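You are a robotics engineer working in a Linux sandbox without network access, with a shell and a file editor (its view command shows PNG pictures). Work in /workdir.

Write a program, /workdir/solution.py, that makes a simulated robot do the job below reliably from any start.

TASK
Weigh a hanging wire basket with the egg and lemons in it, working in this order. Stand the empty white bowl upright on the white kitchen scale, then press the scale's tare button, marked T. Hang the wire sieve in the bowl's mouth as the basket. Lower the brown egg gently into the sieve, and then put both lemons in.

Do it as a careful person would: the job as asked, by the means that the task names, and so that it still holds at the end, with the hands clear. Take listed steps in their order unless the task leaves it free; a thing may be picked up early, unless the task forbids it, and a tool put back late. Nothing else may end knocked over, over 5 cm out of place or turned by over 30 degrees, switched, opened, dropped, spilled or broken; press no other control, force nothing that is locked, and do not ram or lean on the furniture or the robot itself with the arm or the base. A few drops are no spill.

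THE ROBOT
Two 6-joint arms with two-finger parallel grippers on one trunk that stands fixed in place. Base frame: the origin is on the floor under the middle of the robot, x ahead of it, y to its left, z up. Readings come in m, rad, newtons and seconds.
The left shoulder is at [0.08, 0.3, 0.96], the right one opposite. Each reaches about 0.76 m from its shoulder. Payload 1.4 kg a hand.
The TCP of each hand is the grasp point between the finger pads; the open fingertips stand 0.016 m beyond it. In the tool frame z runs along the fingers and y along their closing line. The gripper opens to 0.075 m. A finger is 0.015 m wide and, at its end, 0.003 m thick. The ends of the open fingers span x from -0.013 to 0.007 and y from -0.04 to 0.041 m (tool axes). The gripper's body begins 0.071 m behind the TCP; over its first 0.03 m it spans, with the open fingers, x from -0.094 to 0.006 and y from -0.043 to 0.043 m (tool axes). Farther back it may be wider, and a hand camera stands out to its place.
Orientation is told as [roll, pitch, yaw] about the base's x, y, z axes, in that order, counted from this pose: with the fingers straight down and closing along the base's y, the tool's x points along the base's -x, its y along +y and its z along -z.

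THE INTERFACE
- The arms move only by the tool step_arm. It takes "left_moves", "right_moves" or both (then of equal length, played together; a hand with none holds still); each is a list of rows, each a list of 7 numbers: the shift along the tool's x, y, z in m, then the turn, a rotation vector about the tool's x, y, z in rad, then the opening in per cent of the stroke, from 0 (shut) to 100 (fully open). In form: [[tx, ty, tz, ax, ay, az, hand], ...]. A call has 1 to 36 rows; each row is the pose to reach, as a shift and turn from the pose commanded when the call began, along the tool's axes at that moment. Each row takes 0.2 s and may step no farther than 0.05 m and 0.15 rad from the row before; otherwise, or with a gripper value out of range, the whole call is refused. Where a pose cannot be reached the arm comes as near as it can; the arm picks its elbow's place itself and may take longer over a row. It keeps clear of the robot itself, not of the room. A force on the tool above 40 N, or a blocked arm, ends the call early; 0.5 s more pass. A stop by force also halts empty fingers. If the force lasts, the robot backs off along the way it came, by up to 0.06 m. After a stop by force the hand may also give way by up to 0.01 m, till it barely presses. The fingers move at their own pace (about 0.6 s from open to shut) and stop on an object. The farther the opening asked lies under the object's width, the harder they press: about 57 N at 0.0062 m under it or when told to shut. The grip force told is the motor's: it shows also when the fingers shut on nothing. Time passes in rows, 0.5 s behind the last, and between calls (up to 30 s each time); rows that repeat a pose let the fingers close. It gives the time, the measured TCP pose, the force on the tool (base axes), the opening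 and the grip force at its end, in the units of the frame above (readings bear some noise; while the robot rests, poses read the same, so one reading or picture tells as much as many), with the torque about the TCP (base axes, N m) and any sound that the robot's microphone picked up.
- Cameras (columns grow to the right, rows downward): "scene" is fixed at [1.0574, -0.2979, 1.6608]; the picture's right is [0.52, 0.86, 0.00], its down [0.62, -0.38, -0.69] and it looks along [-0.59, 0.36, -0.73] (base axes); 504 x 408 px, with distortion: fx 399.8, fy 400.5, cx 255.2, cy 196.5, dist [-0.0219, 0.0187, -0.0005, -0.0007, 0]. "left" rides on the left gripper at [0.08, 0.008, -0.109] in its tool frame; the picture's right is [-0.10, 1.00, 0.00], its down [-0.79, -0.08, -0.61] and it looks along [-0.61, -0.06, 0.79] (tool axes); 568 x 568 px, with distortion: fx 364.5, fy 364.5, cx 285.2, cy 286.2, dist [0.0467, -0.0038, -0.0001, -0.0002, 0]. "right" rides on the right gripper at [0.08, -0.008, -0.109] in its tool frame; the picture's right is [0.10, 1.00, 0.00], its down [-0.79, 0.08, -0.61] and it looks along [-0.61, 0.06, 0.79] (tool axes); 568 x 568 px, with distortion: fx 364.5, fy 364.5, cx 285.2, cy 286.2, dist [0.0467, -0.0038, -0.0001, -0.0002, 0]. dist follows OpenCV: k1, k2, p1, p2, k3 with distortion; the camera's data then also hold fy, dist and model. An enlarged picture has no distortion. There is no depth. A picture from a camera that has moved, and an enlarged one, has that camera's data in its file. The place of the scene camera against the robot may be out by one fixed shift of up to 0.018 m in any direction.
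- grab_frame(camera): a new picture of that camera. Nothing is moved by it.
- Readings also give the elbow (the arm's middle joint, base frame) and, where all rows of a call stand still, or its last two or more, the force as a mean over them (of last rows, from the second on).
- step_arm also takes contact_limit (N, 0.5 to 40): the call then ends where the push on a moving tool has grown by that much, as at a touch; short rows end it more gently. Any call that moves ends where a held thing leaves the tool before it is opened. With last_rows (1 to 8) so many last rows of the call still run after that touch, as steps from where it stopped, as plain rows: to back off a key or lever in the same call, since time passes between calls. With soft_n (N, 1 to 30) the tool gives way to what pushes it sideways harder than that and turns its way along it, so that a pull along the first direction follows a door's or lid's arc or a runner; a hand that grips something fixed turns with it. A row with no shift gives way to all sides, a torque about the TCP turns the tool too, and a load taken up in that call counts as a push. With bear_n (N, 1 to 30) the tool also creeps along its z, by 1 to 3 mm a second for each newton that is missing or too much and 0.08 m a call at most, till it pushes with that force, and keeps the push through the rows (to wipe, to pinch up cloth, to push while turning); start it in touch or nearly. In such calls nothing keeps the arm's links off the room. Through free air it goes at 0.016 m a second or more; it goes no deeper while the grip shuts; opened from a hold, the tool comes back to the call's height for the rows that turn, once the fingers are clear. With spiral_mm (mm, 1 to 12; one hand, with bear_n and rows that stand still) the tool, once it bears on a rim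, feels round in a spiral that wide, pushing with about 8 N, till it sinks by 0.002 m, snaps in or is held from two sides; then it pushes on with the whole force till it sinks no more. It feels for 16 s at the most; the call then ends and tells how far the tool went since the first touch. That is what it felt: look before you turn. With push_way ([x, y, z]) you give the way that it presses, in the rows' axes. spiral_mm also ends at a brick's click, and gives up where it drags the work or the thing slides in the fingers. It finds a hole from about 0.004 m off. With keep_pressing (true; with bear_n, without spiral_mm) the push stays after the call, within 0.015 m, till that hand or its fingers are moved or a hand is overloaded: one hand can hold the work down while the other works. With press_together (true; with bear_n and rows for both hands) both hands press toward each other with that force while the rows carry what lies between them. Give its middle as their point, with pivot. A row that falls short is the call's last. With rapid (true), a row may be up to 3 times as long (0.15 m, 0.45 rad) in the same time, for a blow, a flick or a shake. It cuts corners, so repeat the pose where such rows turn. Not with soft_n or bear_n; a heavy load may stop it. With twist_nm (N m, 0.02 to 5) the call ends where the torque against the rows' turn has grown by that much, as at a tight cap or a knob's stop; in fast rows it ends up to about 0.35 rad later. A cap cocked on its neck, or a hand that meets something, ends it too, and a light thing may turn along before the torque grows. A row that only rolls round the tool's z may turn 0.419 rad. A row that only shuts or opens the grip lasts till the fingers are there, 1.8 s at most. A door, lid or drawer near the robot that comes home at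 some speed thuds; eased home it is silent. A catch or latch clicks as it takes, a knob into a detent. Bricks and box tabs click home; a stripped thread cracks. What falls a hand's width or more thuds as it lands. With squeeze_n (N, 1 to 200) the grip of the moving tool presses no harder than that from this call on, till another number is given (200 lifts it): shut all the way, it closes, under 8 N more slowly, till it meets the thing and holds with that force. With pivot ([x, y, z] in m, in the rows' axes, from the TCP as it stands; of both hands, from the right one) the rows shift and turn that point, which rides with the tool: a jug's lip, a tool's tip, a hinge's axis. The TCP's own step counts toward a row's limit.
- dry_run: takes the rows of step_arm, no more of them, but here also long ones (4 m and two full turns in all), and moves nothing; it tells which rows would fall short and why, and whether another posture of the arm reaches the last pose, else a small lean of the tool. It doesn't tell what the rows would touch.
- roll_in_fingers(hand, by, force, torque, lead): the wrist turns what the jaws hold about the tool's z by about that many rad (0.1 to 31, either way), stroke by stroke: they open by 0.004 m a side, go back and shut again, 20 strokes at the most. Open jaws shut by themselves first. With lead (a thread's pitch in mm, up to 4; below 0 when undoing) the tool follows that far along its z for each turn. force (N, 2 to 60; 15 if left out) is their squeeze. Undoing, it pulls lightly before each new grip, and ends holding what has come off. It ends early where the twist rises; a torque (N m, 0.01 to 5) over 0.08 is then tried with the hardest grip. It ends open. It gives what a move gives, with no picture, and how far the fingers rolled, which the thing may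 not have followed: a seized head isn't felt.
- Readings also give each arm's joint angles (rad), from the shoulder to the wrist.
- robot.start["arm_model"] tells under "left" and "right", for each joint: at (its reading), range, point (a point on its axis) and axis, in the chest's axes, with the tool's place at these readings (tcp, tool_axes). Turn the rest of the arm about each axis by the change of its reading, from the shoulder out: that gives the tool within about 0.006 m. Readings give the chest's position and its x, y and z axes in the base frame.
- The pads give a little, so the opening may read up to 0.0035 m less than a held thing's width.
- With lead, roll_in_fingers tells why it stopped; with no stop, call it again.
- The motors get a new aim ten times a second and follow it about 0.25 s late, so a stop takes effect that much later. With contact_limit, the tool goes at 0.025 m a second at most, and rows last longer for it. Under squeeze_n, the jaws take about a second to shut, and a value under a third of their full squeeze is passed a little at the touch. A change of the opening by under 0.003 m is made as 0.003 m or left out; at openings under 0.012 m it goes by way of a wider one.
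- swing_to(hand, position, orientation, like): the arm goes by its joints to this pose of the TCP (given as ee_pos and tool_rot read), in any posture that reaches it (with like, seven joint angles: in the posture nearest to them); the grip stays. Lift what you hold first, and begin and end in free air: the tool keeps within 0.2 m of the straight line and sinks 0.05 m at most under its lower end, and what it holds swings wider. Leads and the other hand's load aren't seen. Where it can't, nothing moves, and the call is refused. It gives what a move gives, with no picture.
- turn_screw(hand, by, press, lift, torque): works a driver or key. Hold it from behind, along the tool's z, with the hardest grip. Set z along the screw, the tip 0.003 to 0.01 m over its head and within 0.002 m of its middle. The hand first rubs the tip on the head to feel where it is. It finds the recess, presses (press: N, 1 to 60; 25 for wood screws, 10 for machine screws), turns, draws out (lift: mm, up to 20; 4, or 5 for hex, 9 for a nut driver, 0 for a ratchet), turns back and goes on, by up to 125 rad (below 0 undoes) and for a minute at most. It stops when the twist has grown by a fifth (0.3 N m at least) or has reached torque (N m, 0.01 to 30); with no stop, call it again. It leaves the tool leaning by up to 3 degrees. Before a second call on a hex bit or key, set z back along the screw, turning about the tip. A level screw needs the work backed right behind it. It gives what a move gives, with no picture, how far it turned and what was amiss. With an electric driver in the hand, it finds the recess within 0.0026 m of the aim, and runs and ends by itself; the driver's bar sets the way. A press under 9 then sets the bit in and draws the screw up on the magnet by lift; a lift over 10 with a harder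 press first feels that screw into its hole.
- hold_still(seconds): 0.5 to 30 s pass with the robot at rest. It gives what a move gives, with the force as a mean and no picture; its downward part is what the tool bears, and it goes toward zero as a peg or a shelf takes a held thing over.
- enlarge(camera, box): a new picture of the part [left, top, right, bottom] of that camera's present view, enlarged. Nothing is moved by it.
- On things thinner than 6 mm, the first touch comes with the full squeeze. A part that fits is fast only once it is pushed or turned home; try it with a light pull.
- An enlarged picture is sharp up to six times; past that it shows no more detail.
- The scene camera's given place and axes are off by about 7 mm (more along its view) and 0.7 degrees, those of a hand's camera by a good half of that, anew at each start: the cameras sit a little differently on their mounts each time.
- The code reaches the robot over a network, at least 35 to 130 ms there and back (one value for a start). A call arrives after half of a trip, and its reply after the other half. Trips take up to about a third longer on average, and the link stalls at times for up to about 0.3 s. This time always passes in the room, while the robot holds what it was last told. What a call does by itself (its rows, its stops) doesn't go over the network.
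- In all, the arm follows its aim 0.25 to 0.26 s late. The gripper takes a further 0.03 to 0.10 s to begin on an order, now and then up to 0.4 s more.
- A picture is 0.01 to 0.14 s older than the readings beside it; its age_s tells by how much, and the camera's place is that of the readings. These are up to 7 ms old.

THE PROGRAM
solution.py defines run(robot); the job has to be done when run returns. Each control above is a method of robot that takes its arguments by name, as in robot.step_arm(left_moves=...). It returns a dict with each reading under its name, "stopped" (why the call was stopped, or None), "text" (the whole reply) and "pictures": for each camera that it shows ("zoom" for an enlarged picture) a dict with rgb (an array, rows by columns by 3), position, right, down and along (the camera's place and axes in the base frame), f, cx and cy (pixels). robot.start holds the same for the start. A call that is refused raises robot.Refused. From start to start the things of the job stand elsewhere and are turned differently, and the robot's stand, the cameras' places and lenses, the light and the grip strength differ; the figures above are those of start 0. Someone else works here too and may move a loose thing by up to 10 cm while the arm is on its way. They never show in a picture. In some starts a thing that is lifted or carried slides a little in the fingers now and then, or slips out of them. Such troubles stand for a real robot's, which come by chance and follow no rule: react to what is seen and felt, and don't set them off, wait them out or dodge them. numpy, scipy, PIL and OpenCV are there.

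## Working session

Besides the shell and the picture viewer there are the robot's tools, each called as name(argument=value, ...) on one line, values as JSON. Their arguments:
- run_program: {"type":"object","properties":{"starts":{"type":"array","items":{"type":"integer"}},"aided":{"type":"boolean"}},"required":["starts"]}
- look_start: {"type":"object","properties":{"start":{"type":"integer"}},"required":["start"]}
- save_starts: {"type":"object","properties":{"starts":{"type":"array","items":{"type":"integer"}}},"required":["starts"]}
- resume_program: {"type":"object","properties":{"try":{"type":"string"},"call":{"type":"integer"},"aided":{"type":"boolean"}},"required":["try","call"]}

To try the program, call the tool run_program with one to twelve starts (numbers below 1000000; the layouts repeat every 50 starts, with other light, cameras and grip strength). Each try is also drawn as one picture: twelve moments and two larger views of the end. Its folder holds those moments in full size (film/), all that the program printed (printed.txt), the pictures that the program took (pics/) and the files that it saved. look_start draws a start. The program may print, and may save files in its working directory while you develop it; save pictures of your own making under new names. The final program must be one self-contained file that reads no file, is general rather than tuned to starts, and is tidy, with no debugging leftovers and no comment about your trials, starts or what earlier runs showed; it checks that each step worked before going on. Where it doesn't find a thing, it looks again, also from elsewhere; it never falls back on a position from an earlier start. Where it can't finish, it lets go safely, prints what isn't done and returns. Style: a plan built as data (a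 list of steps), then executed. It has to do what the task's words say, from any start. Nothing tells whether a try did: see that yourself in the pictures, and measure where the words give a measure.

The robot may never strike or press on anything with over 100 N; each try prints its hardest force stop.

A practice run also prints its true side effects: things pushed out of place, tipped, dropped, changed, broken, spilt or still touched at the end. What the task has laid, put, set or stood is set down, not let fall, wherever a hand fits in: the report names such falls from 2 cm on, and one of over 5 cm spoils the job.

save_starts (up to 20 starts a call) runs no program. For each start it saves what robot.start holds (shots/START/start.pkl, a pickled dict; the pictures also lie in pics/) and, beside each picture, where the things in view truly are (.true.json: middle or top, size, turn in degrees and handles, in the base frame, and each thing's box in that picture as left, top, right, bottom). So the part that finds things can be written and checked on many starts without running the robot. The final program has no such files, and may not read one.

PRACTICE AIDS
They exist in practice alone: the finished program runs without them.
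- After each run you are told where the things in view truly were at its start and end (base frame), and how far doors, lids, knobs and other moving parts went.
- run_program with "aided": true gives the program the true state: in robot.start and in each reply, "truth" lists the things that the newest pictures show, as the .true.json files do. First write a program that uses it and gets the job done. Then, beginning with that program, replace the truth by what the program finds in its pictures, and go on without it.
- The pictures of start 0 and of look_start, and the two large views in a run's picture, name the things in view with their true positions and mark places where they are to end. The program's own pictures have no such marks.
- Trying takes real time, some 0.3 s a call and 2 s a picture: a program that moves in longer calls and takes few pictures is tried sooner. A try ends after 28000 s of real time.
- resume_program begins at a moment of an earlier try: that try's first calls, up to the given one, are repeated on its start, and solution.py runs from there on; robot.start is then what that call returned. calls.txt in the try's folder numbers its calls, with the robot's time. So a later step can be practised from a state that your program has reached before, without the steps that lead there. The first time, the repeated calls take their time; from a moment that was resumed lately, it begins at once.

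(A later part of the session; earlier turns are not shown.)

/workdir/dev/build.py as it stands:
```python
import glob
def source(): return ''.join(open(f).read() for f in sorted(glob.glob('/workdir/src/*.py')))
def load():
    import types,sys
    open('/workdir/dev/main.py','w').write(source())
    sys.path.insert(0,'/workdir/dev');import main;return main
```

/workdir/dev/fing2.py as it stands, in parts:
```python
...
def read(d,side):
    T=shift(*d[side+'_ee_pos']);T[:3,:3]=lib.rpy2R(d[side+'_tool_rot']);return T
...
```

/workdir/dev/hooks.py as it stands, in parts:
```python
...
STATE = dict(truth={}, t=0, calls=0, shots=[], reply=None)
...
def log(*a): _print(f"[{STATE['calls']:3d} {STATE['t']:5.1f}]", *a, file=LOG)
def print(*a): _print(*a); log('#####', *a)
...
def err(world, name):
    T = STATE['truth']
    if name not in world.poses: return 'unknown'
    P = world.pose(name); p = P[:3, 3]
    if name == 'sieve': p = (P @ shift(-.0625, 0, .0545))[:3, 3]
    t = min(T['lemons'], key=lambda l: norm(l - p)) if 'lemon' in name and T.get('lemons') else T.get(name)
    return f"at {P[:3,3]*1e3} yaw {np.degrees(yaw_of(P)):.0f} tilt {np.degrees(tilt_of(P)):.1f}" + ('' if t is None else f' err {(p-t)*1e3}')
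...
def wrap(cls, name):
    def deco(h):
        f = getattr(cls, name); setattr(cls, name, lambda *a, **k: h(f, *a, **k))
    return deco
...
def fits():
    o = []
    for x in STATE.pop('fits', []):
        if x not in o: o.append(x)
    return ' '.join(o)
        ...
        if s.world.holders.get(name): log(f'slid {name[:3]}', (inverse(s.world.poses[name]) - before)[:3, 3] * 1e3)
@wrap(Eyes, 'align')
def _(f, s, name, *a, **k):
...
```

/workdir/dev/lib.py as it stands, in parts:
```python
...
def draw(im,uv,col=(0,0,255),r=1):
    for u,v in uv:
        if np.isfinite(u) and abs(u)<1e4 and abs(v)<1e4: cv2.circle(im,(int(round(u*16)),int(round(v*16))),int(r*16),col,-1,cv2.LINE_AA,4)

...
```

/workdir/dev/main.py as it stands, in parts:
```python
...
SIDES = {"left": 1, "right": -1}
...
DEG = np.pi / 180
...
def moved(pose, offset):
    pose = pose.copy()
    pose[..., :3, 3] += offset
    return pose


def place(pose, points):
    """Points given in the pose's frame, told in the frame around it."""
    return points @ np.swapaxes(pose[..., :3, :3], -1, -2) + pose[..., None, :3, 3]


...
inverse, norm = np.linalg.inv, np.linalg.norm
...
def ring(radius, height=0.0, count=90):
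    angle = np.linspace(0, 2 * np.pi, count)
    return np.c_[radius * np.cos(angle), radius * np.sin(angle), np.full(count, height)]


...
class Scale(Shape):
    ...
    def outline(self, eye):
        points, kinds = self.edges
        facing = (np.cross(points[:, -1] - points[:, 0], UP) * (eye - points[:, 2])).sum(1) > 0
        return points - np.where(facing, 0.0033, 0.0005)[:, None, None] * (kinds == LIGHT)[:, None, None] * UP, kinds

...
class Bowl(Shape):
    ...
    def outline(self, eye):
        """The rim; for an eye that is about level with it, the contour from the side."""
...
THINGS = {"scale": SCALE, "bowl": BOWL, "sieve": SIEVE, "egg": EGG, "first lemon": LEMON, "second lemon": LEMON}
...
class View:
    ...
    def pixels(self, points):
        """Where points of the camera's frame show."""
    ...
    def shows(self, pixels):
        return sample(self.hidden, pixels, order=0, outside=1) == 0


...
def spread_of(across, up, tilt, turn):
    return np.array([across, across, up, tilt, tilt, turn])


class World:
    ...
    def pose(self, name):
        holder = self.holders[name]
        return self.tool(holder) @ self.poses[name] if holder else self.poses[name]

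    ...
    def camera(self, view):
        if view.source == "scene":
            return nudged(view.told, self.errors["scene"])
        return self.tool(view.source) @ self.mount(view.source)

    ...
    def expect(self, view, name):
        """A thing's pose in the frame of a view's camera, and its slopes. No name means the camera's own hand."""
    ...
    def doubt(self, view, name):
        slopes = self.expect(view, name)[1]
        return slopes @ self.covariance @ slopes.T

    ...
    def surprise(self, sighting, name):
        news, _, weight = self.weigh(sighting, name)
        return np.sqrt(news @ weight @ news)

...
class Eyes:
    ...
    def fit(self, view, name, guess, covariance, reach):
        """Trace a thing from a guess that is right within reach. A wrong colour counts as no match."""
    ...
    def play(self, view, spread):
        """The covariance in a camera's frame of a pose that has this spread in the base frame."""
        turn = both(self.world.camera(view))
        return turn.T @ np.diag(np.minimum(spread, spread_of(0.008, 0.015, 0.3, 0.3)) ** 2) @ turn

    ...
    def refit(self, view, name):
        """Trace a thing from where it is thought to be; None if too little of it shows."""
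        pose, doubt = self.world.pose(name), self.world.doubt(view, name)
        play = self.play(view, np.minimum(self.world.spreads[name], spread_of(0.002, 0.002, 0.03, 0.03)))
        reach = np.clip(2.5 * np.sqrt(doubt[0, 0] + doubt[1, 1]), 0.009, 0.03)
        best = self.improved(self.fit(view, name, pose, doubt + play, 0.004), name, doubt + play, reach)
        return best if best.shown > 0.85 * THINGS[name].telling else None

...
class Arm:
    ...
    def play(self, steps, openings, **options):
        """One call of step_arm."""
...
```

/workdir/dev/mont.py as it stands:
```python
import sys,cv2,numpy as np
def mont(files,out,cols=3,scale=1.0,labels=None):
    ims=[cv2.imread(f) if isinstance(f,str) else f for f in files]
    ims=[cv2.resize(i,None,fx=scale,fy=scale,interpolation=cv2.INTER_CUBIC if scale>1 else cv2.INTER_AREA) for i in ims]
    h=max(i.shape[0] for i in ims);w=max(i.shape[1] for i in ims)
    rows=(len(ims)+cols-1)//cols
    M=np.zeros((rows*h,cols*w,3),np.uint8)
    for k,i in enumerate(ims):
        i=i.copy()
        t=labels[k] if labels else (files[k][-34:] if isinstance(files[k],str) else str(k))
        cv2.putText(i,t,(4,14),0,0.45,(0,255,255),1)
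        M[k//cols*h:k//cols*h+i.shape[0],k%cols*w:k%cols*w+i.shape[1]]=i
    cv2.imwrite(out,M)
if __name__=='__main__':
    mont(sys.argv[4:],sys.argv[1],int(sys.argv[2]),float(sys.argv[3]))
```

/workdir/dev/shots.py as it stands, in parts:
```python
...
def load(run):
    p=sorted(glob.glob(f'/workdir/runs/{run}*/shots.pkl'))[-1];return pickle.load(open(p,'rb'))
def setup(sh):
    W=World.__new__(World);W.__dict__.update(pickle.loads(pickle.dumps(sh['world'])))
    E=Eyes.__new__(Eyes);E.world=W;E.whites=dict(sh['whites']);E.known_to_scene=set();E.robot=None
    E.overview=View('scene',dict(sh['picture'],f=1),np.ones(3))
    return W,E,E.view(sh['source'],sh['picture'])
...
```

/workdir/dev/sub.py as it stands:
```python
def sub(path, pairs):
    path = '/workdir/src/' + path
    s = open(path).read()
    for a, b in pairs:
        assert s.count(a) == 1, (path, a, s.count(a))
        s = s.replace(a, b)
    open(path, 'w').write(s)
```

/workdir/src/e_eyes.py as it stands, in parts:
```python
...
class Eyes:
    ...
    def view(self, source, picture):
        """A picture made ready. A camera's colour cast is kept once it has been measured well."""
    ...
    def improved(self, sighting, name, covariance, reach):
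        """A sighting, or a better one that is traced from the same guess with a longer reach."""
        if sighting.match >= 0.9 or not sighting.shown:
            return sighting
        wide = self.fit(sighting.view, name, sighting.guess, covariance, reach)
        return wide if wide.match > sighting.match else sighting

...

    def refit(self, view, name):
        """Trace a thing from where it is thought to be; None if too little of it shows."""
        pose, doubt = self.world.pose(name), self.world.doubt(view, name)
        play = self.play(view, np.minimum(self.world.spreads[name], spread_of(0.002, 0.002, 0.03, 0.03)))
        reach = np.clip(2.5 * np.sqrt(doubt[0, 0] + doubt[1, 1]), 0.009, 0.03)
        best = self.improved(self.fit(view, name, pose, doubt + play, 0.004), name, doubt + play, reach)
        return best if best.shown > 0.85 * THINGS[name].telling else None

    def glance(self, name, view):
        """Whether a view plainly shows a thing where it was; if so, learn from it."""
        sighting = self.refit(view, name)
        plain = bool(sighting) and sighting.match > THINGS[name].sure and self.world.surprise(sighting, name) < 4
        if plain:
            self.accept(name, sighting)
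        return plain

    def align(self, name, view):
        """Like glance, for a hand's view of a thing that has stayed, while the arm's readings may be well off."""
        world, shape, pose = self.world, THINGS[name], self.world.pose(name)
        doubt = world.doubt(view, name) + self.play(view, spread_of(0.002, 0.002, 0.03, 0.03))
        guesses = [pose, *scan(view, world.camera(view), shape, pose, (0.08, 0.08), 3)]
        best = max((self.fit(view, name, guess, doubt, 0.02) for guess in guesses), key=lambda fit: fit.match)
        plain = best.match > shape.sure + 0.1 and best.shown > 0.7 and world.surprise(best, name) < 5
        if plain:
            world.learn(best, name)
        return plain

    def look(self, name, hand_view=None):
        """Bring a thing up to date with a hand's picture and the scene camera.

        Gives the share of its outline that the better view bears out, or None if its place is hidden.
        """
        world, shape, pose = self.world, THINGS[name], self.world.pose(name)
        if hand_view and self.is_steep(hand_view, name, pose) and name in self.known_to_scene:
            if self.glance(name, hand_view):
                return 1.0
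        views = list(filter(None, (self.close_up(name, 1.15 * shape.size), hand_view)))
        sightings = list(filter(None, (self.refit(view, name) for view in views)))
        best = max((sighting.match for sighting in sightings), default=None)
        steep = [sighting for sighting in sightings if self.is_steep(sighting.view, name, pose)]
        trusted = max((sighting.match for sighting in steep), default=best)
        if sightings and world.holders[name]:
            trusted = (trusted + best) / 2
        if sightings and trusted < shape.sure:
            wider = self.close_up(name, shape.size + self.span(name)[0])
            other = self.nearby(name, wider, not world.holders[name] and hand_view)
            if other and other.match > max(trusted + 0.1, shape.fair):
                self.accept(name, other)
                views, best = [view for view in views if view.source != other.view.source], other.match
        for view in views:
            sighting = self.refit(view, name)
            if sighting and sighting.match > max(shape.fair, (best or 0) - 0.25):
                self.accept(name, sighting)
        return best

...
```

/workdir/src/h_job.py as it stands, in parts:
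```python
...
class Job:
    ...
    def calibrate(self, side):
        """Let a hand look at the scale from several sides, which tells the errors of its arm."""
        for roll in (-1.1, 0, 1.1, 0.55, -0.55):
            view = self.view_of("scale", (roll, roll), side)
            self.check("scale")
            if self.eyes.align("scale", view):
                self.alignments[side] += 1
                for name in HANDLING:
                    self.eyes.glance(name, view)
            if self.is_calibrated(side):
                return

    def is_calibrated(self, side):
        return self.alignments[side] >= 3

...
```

```bash
cd /workdir && awk '/hang the sieve/{f=1} /lower the egg/{exit} f' runs/027_start209/log.txt | cut -c1-330 | head -62; grep -a -- 'clr -\|/-[0-9]' runs/027_start209/log.txt | cut -c1-200
```

```text
[104 174.6] ##### hang the sieve in the bowl
[105 177.3]   travel right to [ 284.8 -381.8 1093.4] tilt 37 off [1.2 2.1 0.6] 0.7 clr 62/99 F [1.8 0.1 4.5] w 75.0 g 0.1
[108 177.3] look sieve 0.86 [s107:1.00/0.20/0.9 s107:1.00/0.18/0.8 s108:1.00/0.43/17.6 s108:1.00/0.44/139.6 s108:1.00/0.39/176.9 s108:1.00/0.43/73.8 s108:1.00/0.39/124.5 s108:1.00/0.33/27.5 s108:1.00/0.68/24.6 s108:1.00/0.32/144.3 s108:1.00/0.37/55.3 s108:1.00/0.38/12.8 s108:1.00/0.32/141.8 s108:1.00/0.63/25.0 s108:1.00/0.39/33.
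[108 177.3] plan grasp sieve SieveHan left 32917.8 [-20.   56.1 -64.6  -2.4 -14.2] tilt 53
[108 177.3] plan grasp sieve SieveRim left 23368.0 [137.5  96.2 -47.2  42.8  -2.1 -34.6] tilt 78
[108 177.3] plan grasp sieve SieveHan right 7.2 [-14.4  56.5  35.1  -0.2  -8.9] tilt 53
[108 177.3] plan grasp sieve SieveRim right 22.0 [263.   71.6  -9.5  34.7  -0.4 -12.9] tilt 60
[109 195.6]   fingers right 52 F [ 0.5 -0.4  1.4] w 52.0 g 0.1 moved [-0.6 -0.1 -0.5]
[110 200.3]   travel right to [ 541.5 -339.2  969.9] tilt 53 off [-0.5 -6.2  6.4] 1.0 clr 41/99 F [-1.2 -0.5  2.4] w 52.0 g 0.0
[112 200.3] look sieve 0.91 [s112:1.00/0.91/1.3 r111:0.65/0.13/0.8 r111:0.66/0.39/2.3] at [ 759.  -339.3  911.6] yaw 2 tilt 21.0 err [-3.8  4.1  1.2]
[112 200.3] plan grasp sieve SieveHan right 7.2 [-14.4  56.5  35.1  -0.2  -8.9] tilt 53
[113 203.3]   slide right by [ 0.2  6.4 -6.7] 1deg -> off [-0.4  0.4 -0.5] 0.3 F [-2.6 -0.4  1.2] w 52.0 g 0.0
[114 204.7]   slide right by [ 28.4  -1.1 -20.5] 0deg -> off [-5.9  1.4 -6.8] 1.3 F [-6.   0.2  1. ] w 52.0 g 0.1
[115 205.9]   slide right by [ 5.9 -1.4  6.8] 1deg -> off [ 0.6  1.2 -0.2] 0.1 F [-3.  -0.6  1.8] w 52.0 g 0.1
[117 205.9] look sieve 0.88 [s117:0.85/0.88/1.4 r116:0.64/0.23/0.8 r116:0.63/0.21/1.1] at [ 759.  -339.3  911.6] yaw 2 tilt 21.0 err [-3.8  4.1  1.2]
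[118 207.4]   slide right by [ 17.7  -1.4 -14. ] 0deg -> off [ 3.  -0.6  8.4] 1.4 F [-6.   0.4  1.3] w 52.0 g 0.2
[119 208.5]   slide right by [  6.6   0.4 -15.6] 1deg -> off [ 8.2 -2.4 14.3] 2.9 F [-9.6  0.4  1.2] w 52.0 g 0.1
[120 209.4]   slide right by [ -8.2   2.4 -14.3] 3deg -> off [ 8.1 -1.5 13.7] 2.8 F [-2.3 -0.7  5.2] w 52.2 g 0.2
[121 210.4]   slide right by [ -8.1   1.5 -13.7] 3deg -> off [ 7.7 -1.8 12.9] 2.6 F [-2.2 -0.3  6.5] w 52.2 g 0.1
[122 211.3]   slide right by [ -7.7   1.8 -12.9] 3deg -> off [ 7.6 -1.7 12.4] 2.7 F [ 3.9 -0.5  8.4] w 52.2 g 0.5
[125 211.3] look sieve 0.62 [s124:0.77/0.12/0.6 s124:0.79/0.12/1.8 r123:0.56/0.00/0.4 r123:0.55/0.21/1.3 s125:1.00/0.42/106.4 s125:1.00/0.41/140.3 s125:0.78/0.38/84.0 s125:1.00/0.30/114.7 s125:0.78/0.41/9.7 s125:0.78/0.62/10.0 s125:0.72/0.26/12.3 s125:1.00/0.43/106.5 s125:1.00/0.40/148.9 s125:0.79/0.30/76.9 s125:0.78/0.47/10.1 r
[125 211.3] ##### setback: the sieve has moved
[125 211.3] ##### bring the empty hands above the things
[126 231.1]   fingers right 72 F [ 1.3 -1.1  6.7] w 72.2 g 0.0 moved [-16.1  -0.7 -26.5]
[127 232.7]   slide right by [-30.7   0.8  25.6] 0deg -> off [ -5.5   4.1 -23.6] 3.8 F [ 7.2 -0.6  0.3] w 72.4 g 0.1
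[128 234.8]   slide right by [  0.    0.  150.7] 0deg -> off [-6.7  0.4 -3.2] 1.5 F [-5.7  0.2 -3.3] w 72.4 g 0.0
[129 236.2]   fingers right 75 F [-5.1  0.3 -3.5] w 75.0 g 0.0 moved [ 0.2 -0.2 -1. ]
[129 236.2] ##### hang the sieve in the bowl
[130 238.7]   travel right to [ 284.8 -381.8 1093.4] tilt 37 off [3.8 0.9 2.3] 0.9 clr 53/99 F [2.8 0.2 4. ] w 75.0 g 0.1
[132 238.7] look sieve 0.89 [s132:1.00/0.56/2.4 s132:1.00/0.89/6.3] at [ 790.7 -340.3  910.6] yaw 2 tilt 20.9 err [-4.1  1.8  0.4]
[132 238.7] plan grasp sieve SieveHan left 35511.5 [-20.   55.9 -72.6  -0.6 -13.6] tilt 53
[132 238.7] plan grasp sieve SieveRim left 27243.6 [ 142.5   94.2 -100.    20.2   -0.3  -35.8] tilt 77
[132 238.7] plan grasp sieve SieveHan right 7.9 [-14.5  56.2  34.9  -0.3  -8.8] tilt 53
[132 238.7] plan grasp sieve SieveRim right 22.9 [259.4  67.  -56.2  35.1  -0.2 -14.4] tilt 59
[133 247.5]   fingers right 52 F [ 0.6 -0.5  2.2] w 52.5 g 0.0 moved [-2.4 -1.  -0.8]
[134 252.2]   travel right to [ 572.6 -340.9  969.2] tilt 53 off [-0.1 -1.9  6.4] 0.9 clr 38/99 F [ 0.3 -0.4  2.6] w 52.5 g 0.1
[136 252.2] look sieve 0.92 [s136:1.00/0.92/1.5 r135:0.65/0.10/0.8 r135:0.65/0.77/1.4] at [ 792.5 -346.3  910. ] yaw 3 tilt 21.5 err [-2.5 -4.6 -0.9]
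[136 252.2] plan grasp sieve SieveHan right 8.1 [-14.4  54.1  35.1  -0.2 -10.3] tilt 52
[137 255.0]   slide right by [ 3.8 -6.9 -7. ] 2deg -> off [-2.4  2.7 -6.8] 0.9 F [-5.5  0.9 -1.3] w 52.5 g 0.1
[138 256.4]   slide right by [ 30.1  -3.2 -14.6] 1deg -> off [-0.8 -0.2 -0. ] 0.4 F [-5.8  0.6 -0.9] w 52.5 g 0.0
[140 256.4] look sieve 0.88 [s140:0.85/0.88/1.6 r139:0.63/0.31/1.1 r139:0.62/0.75/1.7] at [ 792.2 -348.1  909.8] yaw 3 tilt 21.5 err [-2.8 -6.2 -1.1]
[141 257.9]   slide right by [ 18.8  -3.2 -14.4] 1deg -> off [-0.9  0.2  0.8] 0.6 F [-5.9  1.   0.4] w 52.5 g 0.1
[142 258.9]   slide right by [10.4 -0.4 -8.1] 1deg -> off [ 0.1 -1.9  0.3] 0.4 F [-7.   0.3 -0.4] w 52.5 g 0.0
[143 259.6]   slide right by [-0.1  1.9 -0.3] 0deg -> off [ 2.5 -1.4  1.8] 0.4 F [-5.9  1.1 -0.2] w 52.5 g 0.1
[144 260.4]   slide right by [-2.5  1.4 -1.8] 0deg -> off [ 2.1 -0.3  1.8] 0.3 F [-4.  -0.3  0. ] w 52.5 g 0.2
[145 261.1]   slide right by [-2.1  0.3 -1.8] 0deg -> off [1.3 0.1 1. ] 0.1 F [ 0.7 -0.4 -0.1] w 52.5 g 0.1
[147 261.1] look sieve 0.94 [s147:0.75/0.87/1.8 s147:0.74/0.88/1.8 r146:0.61/0.94/0.9] at [ 791.8 -347.9  909.9] yaw 3 tilt 21.5 err [-3.2 -6.  -1.1]
[148 264.0]   fingers right 0 F [-0.1  0.8  1.5] w 25.0 g 49.3 moved [-0.6  0.4 -0.9]
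[149 265.3]   slide right by [ 0.  0. 30.] 0deg -> off [ -5.8  -0.4 -22.7] 2.7 F [-0.9 -0.2 -2.6] w 25.0 g 49.6
[150 266.5]   slide right by [ 5.8  0.4 22.7] 3deg -> off [ -5.9   0.4 -12.3] 2.2 F [-0.1 -0.8 -4.3] w 25.0 g 49.8
[152 266.5] look sieve 0.95 [s152:0.79/0.95/0.6 r151:0.26/0.87/0.3 r151:0.26/0.91/0.4 r151:0.27/0.87/0.8] at [ 784.5 -347.2  918.7] yaw 3 tilt 19.0 err [-3.2 -5.9 -0.7] held [-84.8   0.6 136.8] [  -1.3 -148.9   -0.9]
[152 266.5] slid sie [0.2 0.2 0.4]
[152 266.5] plan delivery sieve 1.2 tilt 31 rel [ 0.2  0.1 36. ]
[153 275.5]   travel right to [ 474.4 -144.2 1122.9] tilt 37 off [-8.6 -4.4  9.9] 2.8 clr 81/-6 F [-5.9 -2.6 -6. ] w 25.0 g 49.5
[156 275.5] look sieve 0.83 [s155:0.80/0.36/0.8 s155:0.83/0.49/1.7 r154:0.29/0.15/0.7 r154:0.24/0.12/0.7 s156:0.69/0.20/9.1 s156:0.73/0.19/7.9 s156:0.79/0.25/5.5 s156:0.81/0.38/4.1 s156:0.76/0.39/3.1 s156:0.77/0.20/1.9 s156:0.78/0.34/1.3 s156:0.74/0.35/0.9 s156:0.76/0.27/1.1 s156:0.74/0.27/1.9 s156:0.71/0.21/3.0 s156:0.70/0.20/4
[156 275.5] look bowl 1.0 [r154:0.10/0.50/0.5 r154:0.37/0.82/2.5] at [607.9 -96.8 918.5] yaw 11 tilt 0.2 err [-5.1 -7.8  0.5]
[156 275.5] plan delivery sieve 0.9 tilt 61 rel [-0.1 -0.  36. ]
[157 283.5]   travel right to [ 477.4 -143.3 1156.8] tilt 61 off [-1.5  8.7 -8.4] 2.3 clr 94/12 F [2.1 0.9 1.2] w 25.0 g 49.1
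[159 283.5] look sieve 0.72 [s159:0.78/0.30/0.7 s159:0.78/0.72/1.2 r158:0.48/0.06/0.7 r158:1.00/0.59/1.7 r158:0.62/0.46/0.7 r158:0.63/0.72/2.2] at [ 591.1  -95.3 1033.4] yaw 19 tilt 10.2 err [-2.1 -6.9  0.1] held [ 38.    1.7 163.5] [  -1.2 -110.2    0.4]
[159 283.5] look bowl 1.0 [r158:0.38/1.00/2.2] at [607.5 -97.7 918.6] yaw 11 tilt 0.2 err [-5.5 -8.7  0.6]
[159 283.5] plan delivery sieve 0.9 tilt 70 rel [-0.1 -0.  36. ]
[160 285.6]   slide right by [  1.1 -11.4   8.9] 10deg -> off [ 2.  -3.5 -2.6] 0.8 F [3.6 2.2 2. ] w 25.0 g 49.6
[153 275.5]   travel right to [ 474.4 -144.2 1122.9] tilt 37 off [-8.6 -4.4  9.9] 2.8 clr 81/-6 F [-5.9 -2.6 -6. ] w 25.0 g 49.5
```

```bash
cd /workdir/dev; python3 shots.py 027_start209 3 0.9 111 116 123 124 135 146
```

```text
(no output)
```

View /workdir/view/a.png

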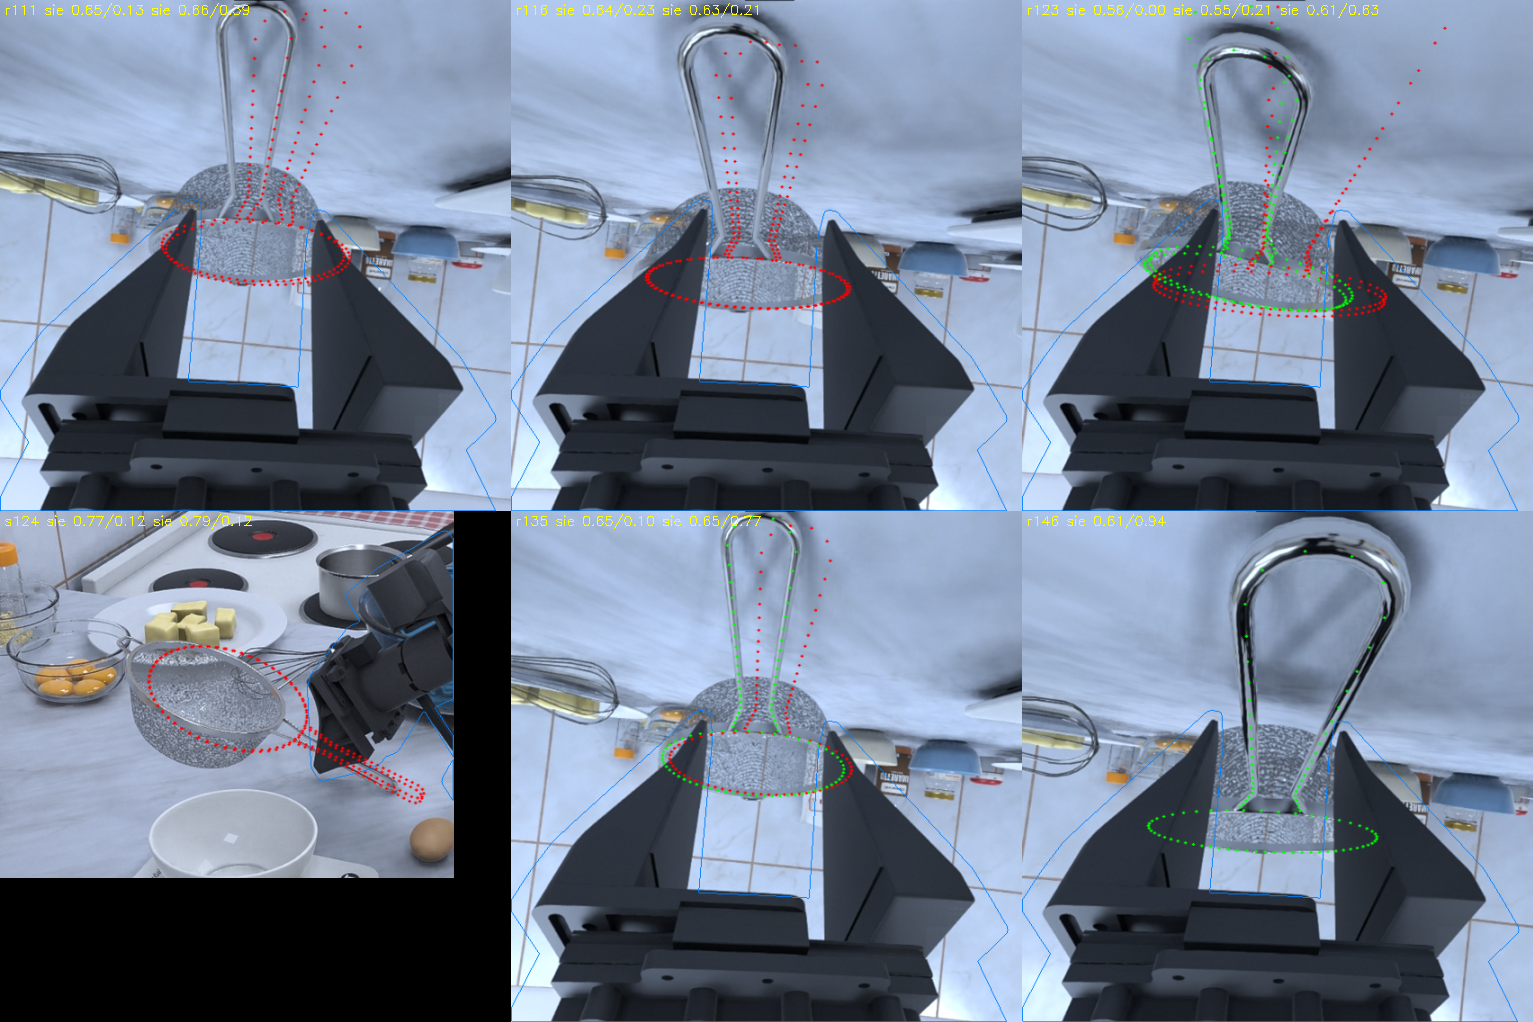

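```bash
cd /workdir/dev && cat > t_ring.py <<'EOF'
from shots import *
from multiprocessing import Pool
def ringfit(E,view,name,k=1.,q=.6):
    W=E.world;pose,doubt=W.pose(name),W.doubt(view,name)
    cov=doubt+E.play(view, np.minimum(W.spreads[name], spread_of(0.002, 0.002, 0.03, 0.03)))
    reach = np.clip(2.5 * np.sqrt(doubt[0, 0] + doubt[1, 1]), 0.009, 0.03)
    offs=ring(k*reach,count=7)[:-1]@W.camera(view)[:3,:3].T
    return max((E.fit(view,name,moved(pose,o),cov,q*reach) for o in offs),key=lambda s:s.match),reach
def one(a):
    run,S=a;out=[]
    for side in SIDES:
        s=[x for x in S if x['source']==side][:1]
        if not s:continue
        W,E,v=setup(s[0]);r=E.refit(v,'scale')
        if r.match<.9:
            out.append(f'{run} {side} {r.match:.2f} '+' '.join(f'{ringfit(E,v,"scale",k,q)[0].match:.2f}' for k,q in((1,.6),(.8,.6),(1,1),(.7,.4))))
    return out
if __name__=='__main__':
    D=pickle.load(open('/tmp/first.pkl','rb'))
    print('\n'.join(sum(Pool(2).map(one,D.items()),[])))
    for s in load('027_start209'):
        if s['call'] in (111,116,135):
            W,E,v=setup(s);print(s['call'],[(round(x[0].match,2),round(x[1]*1e3),round(W.surprise(x[0],'sieve'),1)) for x in (ringfit(E,v,'sieve',k,q) for k,q in((1,.6),(.8,.6),(1,1),(.7,.4)))])
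EOF
time python3 t_ring.py | sed 's/np.float64//g'
```

```text
012_start4 left 0.23 0.96 0.99 0.99 0.99
012_start6 left 0.24 0.41 0.40 0.83 0.44
012_start6 right 0.32 0.96 0.98 0.96 0.62
014_start51 left 0.50 1.00 1.00 1.00 1.00
015_start104 left 0.22 0.94 0.94 0.94 0.94
015_start56 left 0.16 0.95 0.50 0.96 0.53
015_start56 right 0.33 0.97 0.99 0.97 0.61
016_start100 left 0.48 1.00 1.00 1.00 1.00
016_start100 right 0.38 0.96 0.96 0.96 0.96
016_start118 left 0.46 0.91 0.97 0.91 0.45
018_start101 left 0.47 0.97 1.00 0.97 1.00
018_start207 left 0.30 0.99 0.99 0.99 0.99
018_start209 left 0.27 0.99 0.99 0.99 0.99
018_start218 left 0.43 0.97 0.96 0.97 0.99
020_start209 left 0.30 0.99 0.99 0.99 1.00
021_start209 left 0.28 0.99 0.99 0.99 0.99
021_start253 left 0.49 1.00 1.00 1.00 1.00
021_start254 left 0.89 0.87 0.88 0.88 0.87
021_start256 left 0.35 0.89 0.96 0.90 0.60
021_start256 right 0.38 0.92 0.94 0.92 0.96
025_start350 left 0.44 1.00 1.00 1.00 1.00
026_start400 left 0.48 1.00 1.00 1.00 1.00
026_start410 left 0.46 1.00 1.00 1.00 1.00
026_start428 left 0.37 0.88 0.89 0.88 0.88
026_start428 right 0.42 0.99 0.99 0.99 0.43
111 [((0.5), 22, (2.5)), ((0.84), 22, (2.1)), ((0.84), 22, (2.1)), ((0.85), 22, (2.0))]
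116 [((0.55), 22, (2.4)), ((0.74), 22, (2.0)), ((0.82), 22, (2.1)), ((0.8), 22, (2.0))]
135 [((0.32), 23, (3.3)), ((0.83), 23, (1.8)), ((0.49), 23, (1.3)), ((0.86), 23, (1.8))]
real	0m22.041s
user	0m35.411s
sys	0m2.220s
```

```bash
cd /workdir/dev && cat > t_ring2.py <<'EOF'
from shots import *
from multiprocessing import Pool
SEEDS=np.r_[ring(.45,count=7)[:-1],ring(.9,count=11)[:-1]]
def ringfit(E,view,name,top=.045,q=.45):
    W=E.world;pose,doubt=W.pose(name),W.doubt(view,name)
    cov=doubt+E.play(view, np.minimum(W.spreads[name], spread_of(0.002, 0.002, 0.03, 0.03)))
    reach = np.clip(2.5 * np.sqrt(doubt[0, 0] + doubt[1, 1]), 0.009, top)
    offs=reach*SEEDS@W.camera(view)[:3,:3].T
    return max((E.fit(view,name,moved(pose,o),cov,q*reach) for o in offs),key=lambda s:s.match),reach
def one(a):
    run,S=a;out=[]
    for side in SIDES:
        s=[x for x in S if x['source']==side][:1]
        if not s:continue
        W,E,v=setup(s[0]);r=E.refit(v,'scale')
        if r.match<.9:
            out.append(f'{run} {side} {r.match:.2f} '+' '.join(f'{ringfit(E,v,"scale",k,q)[0].match:.2f}' for k,q in((.045,.45),(.04,.6),(.05,.6))))
    return out
if __name__=='__main__':
    D=pickle.load(open('/tmp/first.pkl','rb'))
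    print('\n'.join(sum(Pool(2).map(one,D.items()),[])))
    for s in load('027_start209'):
        if s['call'] in (111,116,135):
            W,E,v=setup(s);print(s['call'],[(round(x[0].match,2),round(x[1]*1e3),round(W.surprise(x[0],'sieve'),1)) for x in (ringfit(E,v,'sieve',k,q) for k,q in((.045,.45),(.04,.6),(.05,.35)))])
EOF
time python3 t_ring2.py | sed 's/np.float64//g'
```

```text
012_start4 left 0.23 0.99 0.99 0.99
012_start6 left 0.24 0.79 0.97 0.93
012_start6 right 0.32 0.70 1.00 0.98
014_start51 left 0.50 1.00 1.00 1.00
015_start104 left 0.22 0.99 0.99 0.99
015_start56 left 0.16 0.83 0.91 0.99
015_start56 right 0.33 0.76 0.99 1.00
016_start100 left 0.48 1.00 1.00 1.00
016_start100 right 0.38 0.96 0.97 0.96
016_start118 left 0.46 0.95 0.97 0.97
018_start101 left 0.47 1.00 1.00 1.00
018_start207 left 0.30 0.99 0.99 0.99
018_start209 left 0.27 0.99 0.99 1.00
018_start218 left 0.43 1.00 1.00 0.98
020_start209 left 0.30 1.00 1.00 1.00
021_start209 left 0.28 1.00 1.00 1.00
021_start253 left 0.49 1.00 1.00 1.00
021_start254 left 0.89 0.94 0.94 0.88
021_start256 left 0.35 0.98 0.98 0.96
021_start256 right 0.38 0.95 0.95 0.95
025_start350 left 0.44 1.00 1.00 1.00
026_start400 left 0.48 1.00 1.00 1.00
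026_start410 left 0.46 1.00 1.00 1.00
026_start428 left 0.37 0.89 0.89 0.89
026_start428 right 0.42 0.99 0.99 0.99
111 [((0.89), 22, (1.9)), ((0.89), 22, (1.9)), ((0.89), 22, (1.9))]
116 [((0.78), 22, (1.9)), ((0.82), 22, (2.1)), ((0.78), 22, (1.9))]
135 [((0.89), 23, (1.6)), ((0.9), 23, (1.6)), ((0.9), 23, (1.6))]
real	0m36.962s
user	0m58.872s
sys	0m1.828s
```

```bash
cd /workdir && python3 - <<'EOF'
exec(open('/workdir/dev/sub.py').read())
s=open('/workdir/src/e_eyes.py').read()
a=s.index('    def refit(self');b=s.index('    def glance(self')
s=s[:a]+'''    def refit(self, view, name):
        """Trace a thing from where it is thought to be; None if too little of it shows.

        A hand's camera is so close that a small error misleads the trace; then it is begun anew all around.
        """
        world, shape = self.world, THINGS[name]
        pose, doubt = world.pose(name), world.doubt(view, name)
        reach = np.clip(2.5 * np.sqrt(doubt[0, 0] + doubt[1, 1]), 0.009, 0.05)
        doubt += self.play(view, np.minimum(world.spreads[name], spread_of(0.002, 0.002, 0.03, 0.03)))
        best = self.improved(self.fit(view, name, pose, doubt, 0.004), name, doubt, min(reach, 0.03))
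        if best.shown < 0.85 * shape.telling:
            return None
        if view.source in SIDES and not world.holders[name] and best.match < shape.sure + 0.1:
            for offset in np.r_[ring(0.45, count=7)[:-1], ring(0.9, count=11)[:-1]] @ world.camera(view)[:3, :3].T:
                other = self.fit(view, name, moved(pose, reach * offset), doubt, 0.6 * reach)
                if other.match > max(best.match, shape.sure) and other.shown > shape.telling:
                    best, other.guess = other, pose
        return best

'''+s[b:]
a=s.index('    def align(self');b=s.index('    def look(self')
s=s[:a]+s[b:]
open('/workdir/src/e_eyes.py','w').write(s)
sub('h_job.py',[('self.eyes.align("scale", view)','self.eyes.glance("scale", view)')])
s=open('/workdir/dev/hooks.py').read()
a=s.index("@wrap(Eyes, 'align')")
s=s[:a]+'''@wrap(Eyes, 'glance')
def _(f, s, name, view):
    if name != 'scale' or view.source == 'scene' or STATE['job'].is_calibrated(view.source): return f(s, name, view)
    fits(); r = f(s, name, view)
    log(f'align {name} {r} [{fits()[:100]}]', err(s.world, name)); return r
'''
open('/workdir/dev/hooks.py','w').write(s)
EOF
cd dev && cat > t_multi.py <<'EOF'
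"hand views of free things whose first fits were weak: what the multi-start makes of them"
from shots import *
from multiprocessing import Pool
def one(p):
    o=[]
    for sh in pickle.load(open(p,'rb')):
        if sh['source']=='scene':continue
        for n in THINGS:
            fs=[f for f in sh['fits'] if f['name']==n][:2]
            if not fs or n not in sh['world']['poses'] or sh['world']['holders'][n]: continue
            old=max(fs,key=lambda f:f['match'])
            if old['match']>.7 or old['shown']<.85*THINGS[n].telling: continue
            W,E,v=setup(sh)
            if np.sqrt(W.covariance[W.slot[sh['source'],'offset'],W.slot[sh['source'],'offset']].diagonal()).min()>1.9*DEG: continue
            L=[];f0=E.fit
            E.fit=lambda *a:(L.append(f0(*a)),L[-1])[1]
            f=E.refit(v,n)
            if not f: continue
            base=max(x.match for x in L[:2])
            rec=dict(run=p.split('/')[-2],call=sh['call'],n=n,base=base,new=f.match,shown=f.shown,sur=W.surprise(f,n))
            if f.match>base:
                im=lib.bgr(v.picture['rgb']);s=THINGS[n]
                for r,c in((W.expect(v,n)[0],(0,0,255)),(f.relative,(0,255,0))):lib.draw(im,v.pixels(place(r,s.outline(inverse(r)[:3,3])[0][:,2])),c,2)
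                rec['im']=im
            o.append(rec)
    return o
if __name__=='__main__':
    o=sum(Pool(2).map(one,sorted(glob.glob('/workdir/runs/02[0-7]*/shots.pkl')),1),[])
    pickle.dump(o,open('/tmp/multi.pkl','wb'))
    for n in THINGS:print(n,sum(x['n']==n and x['base']<.7 for x in o),sum(x['n']==n and x['base']<.7 and 'im' in x for x in o))
EOF
time python3 t_multi.py
```

```text
scale 5 3
bowl 23 10
sieve 137 32
egg 42 21
first lemon 18 5
second lemon 12 2
real	1m7.688s
user	2m10.651s
sys	0m2.116s
```

```bash
cd /workdir/dev && cat > v_multi.py <<'EOF'
import pickle,sys
from mont import mont
o=[x for x in pickle.load(open('/tmp/multi.pkl','rb')) if 'im' in x and x['base']<.7 and x['n'] in sys.argv[1].split(',')][int(sys.argv[2]):][:int(sys.argv[3])]
mont([x['im'] for x in o],'/workdir/view/a.png',6,.5,[f"{x['run'][1:3]}_{x['run'][9:]} {x['call']} {x['base']:.2f}>{x['new']:.2f} s{x['sur']:.1f}" for x in o])
EOF
python3 v_multi.py "bowl,scale,first lemon,second lemon" 0 24; cp ../view/a.png ../view/b.png;  python3 v_multi.py "egg" 0 24; cp ../view/a.png ../view/c.png; python3 v_multi.py "sieve" 0 24
```

```text
(no output)
```

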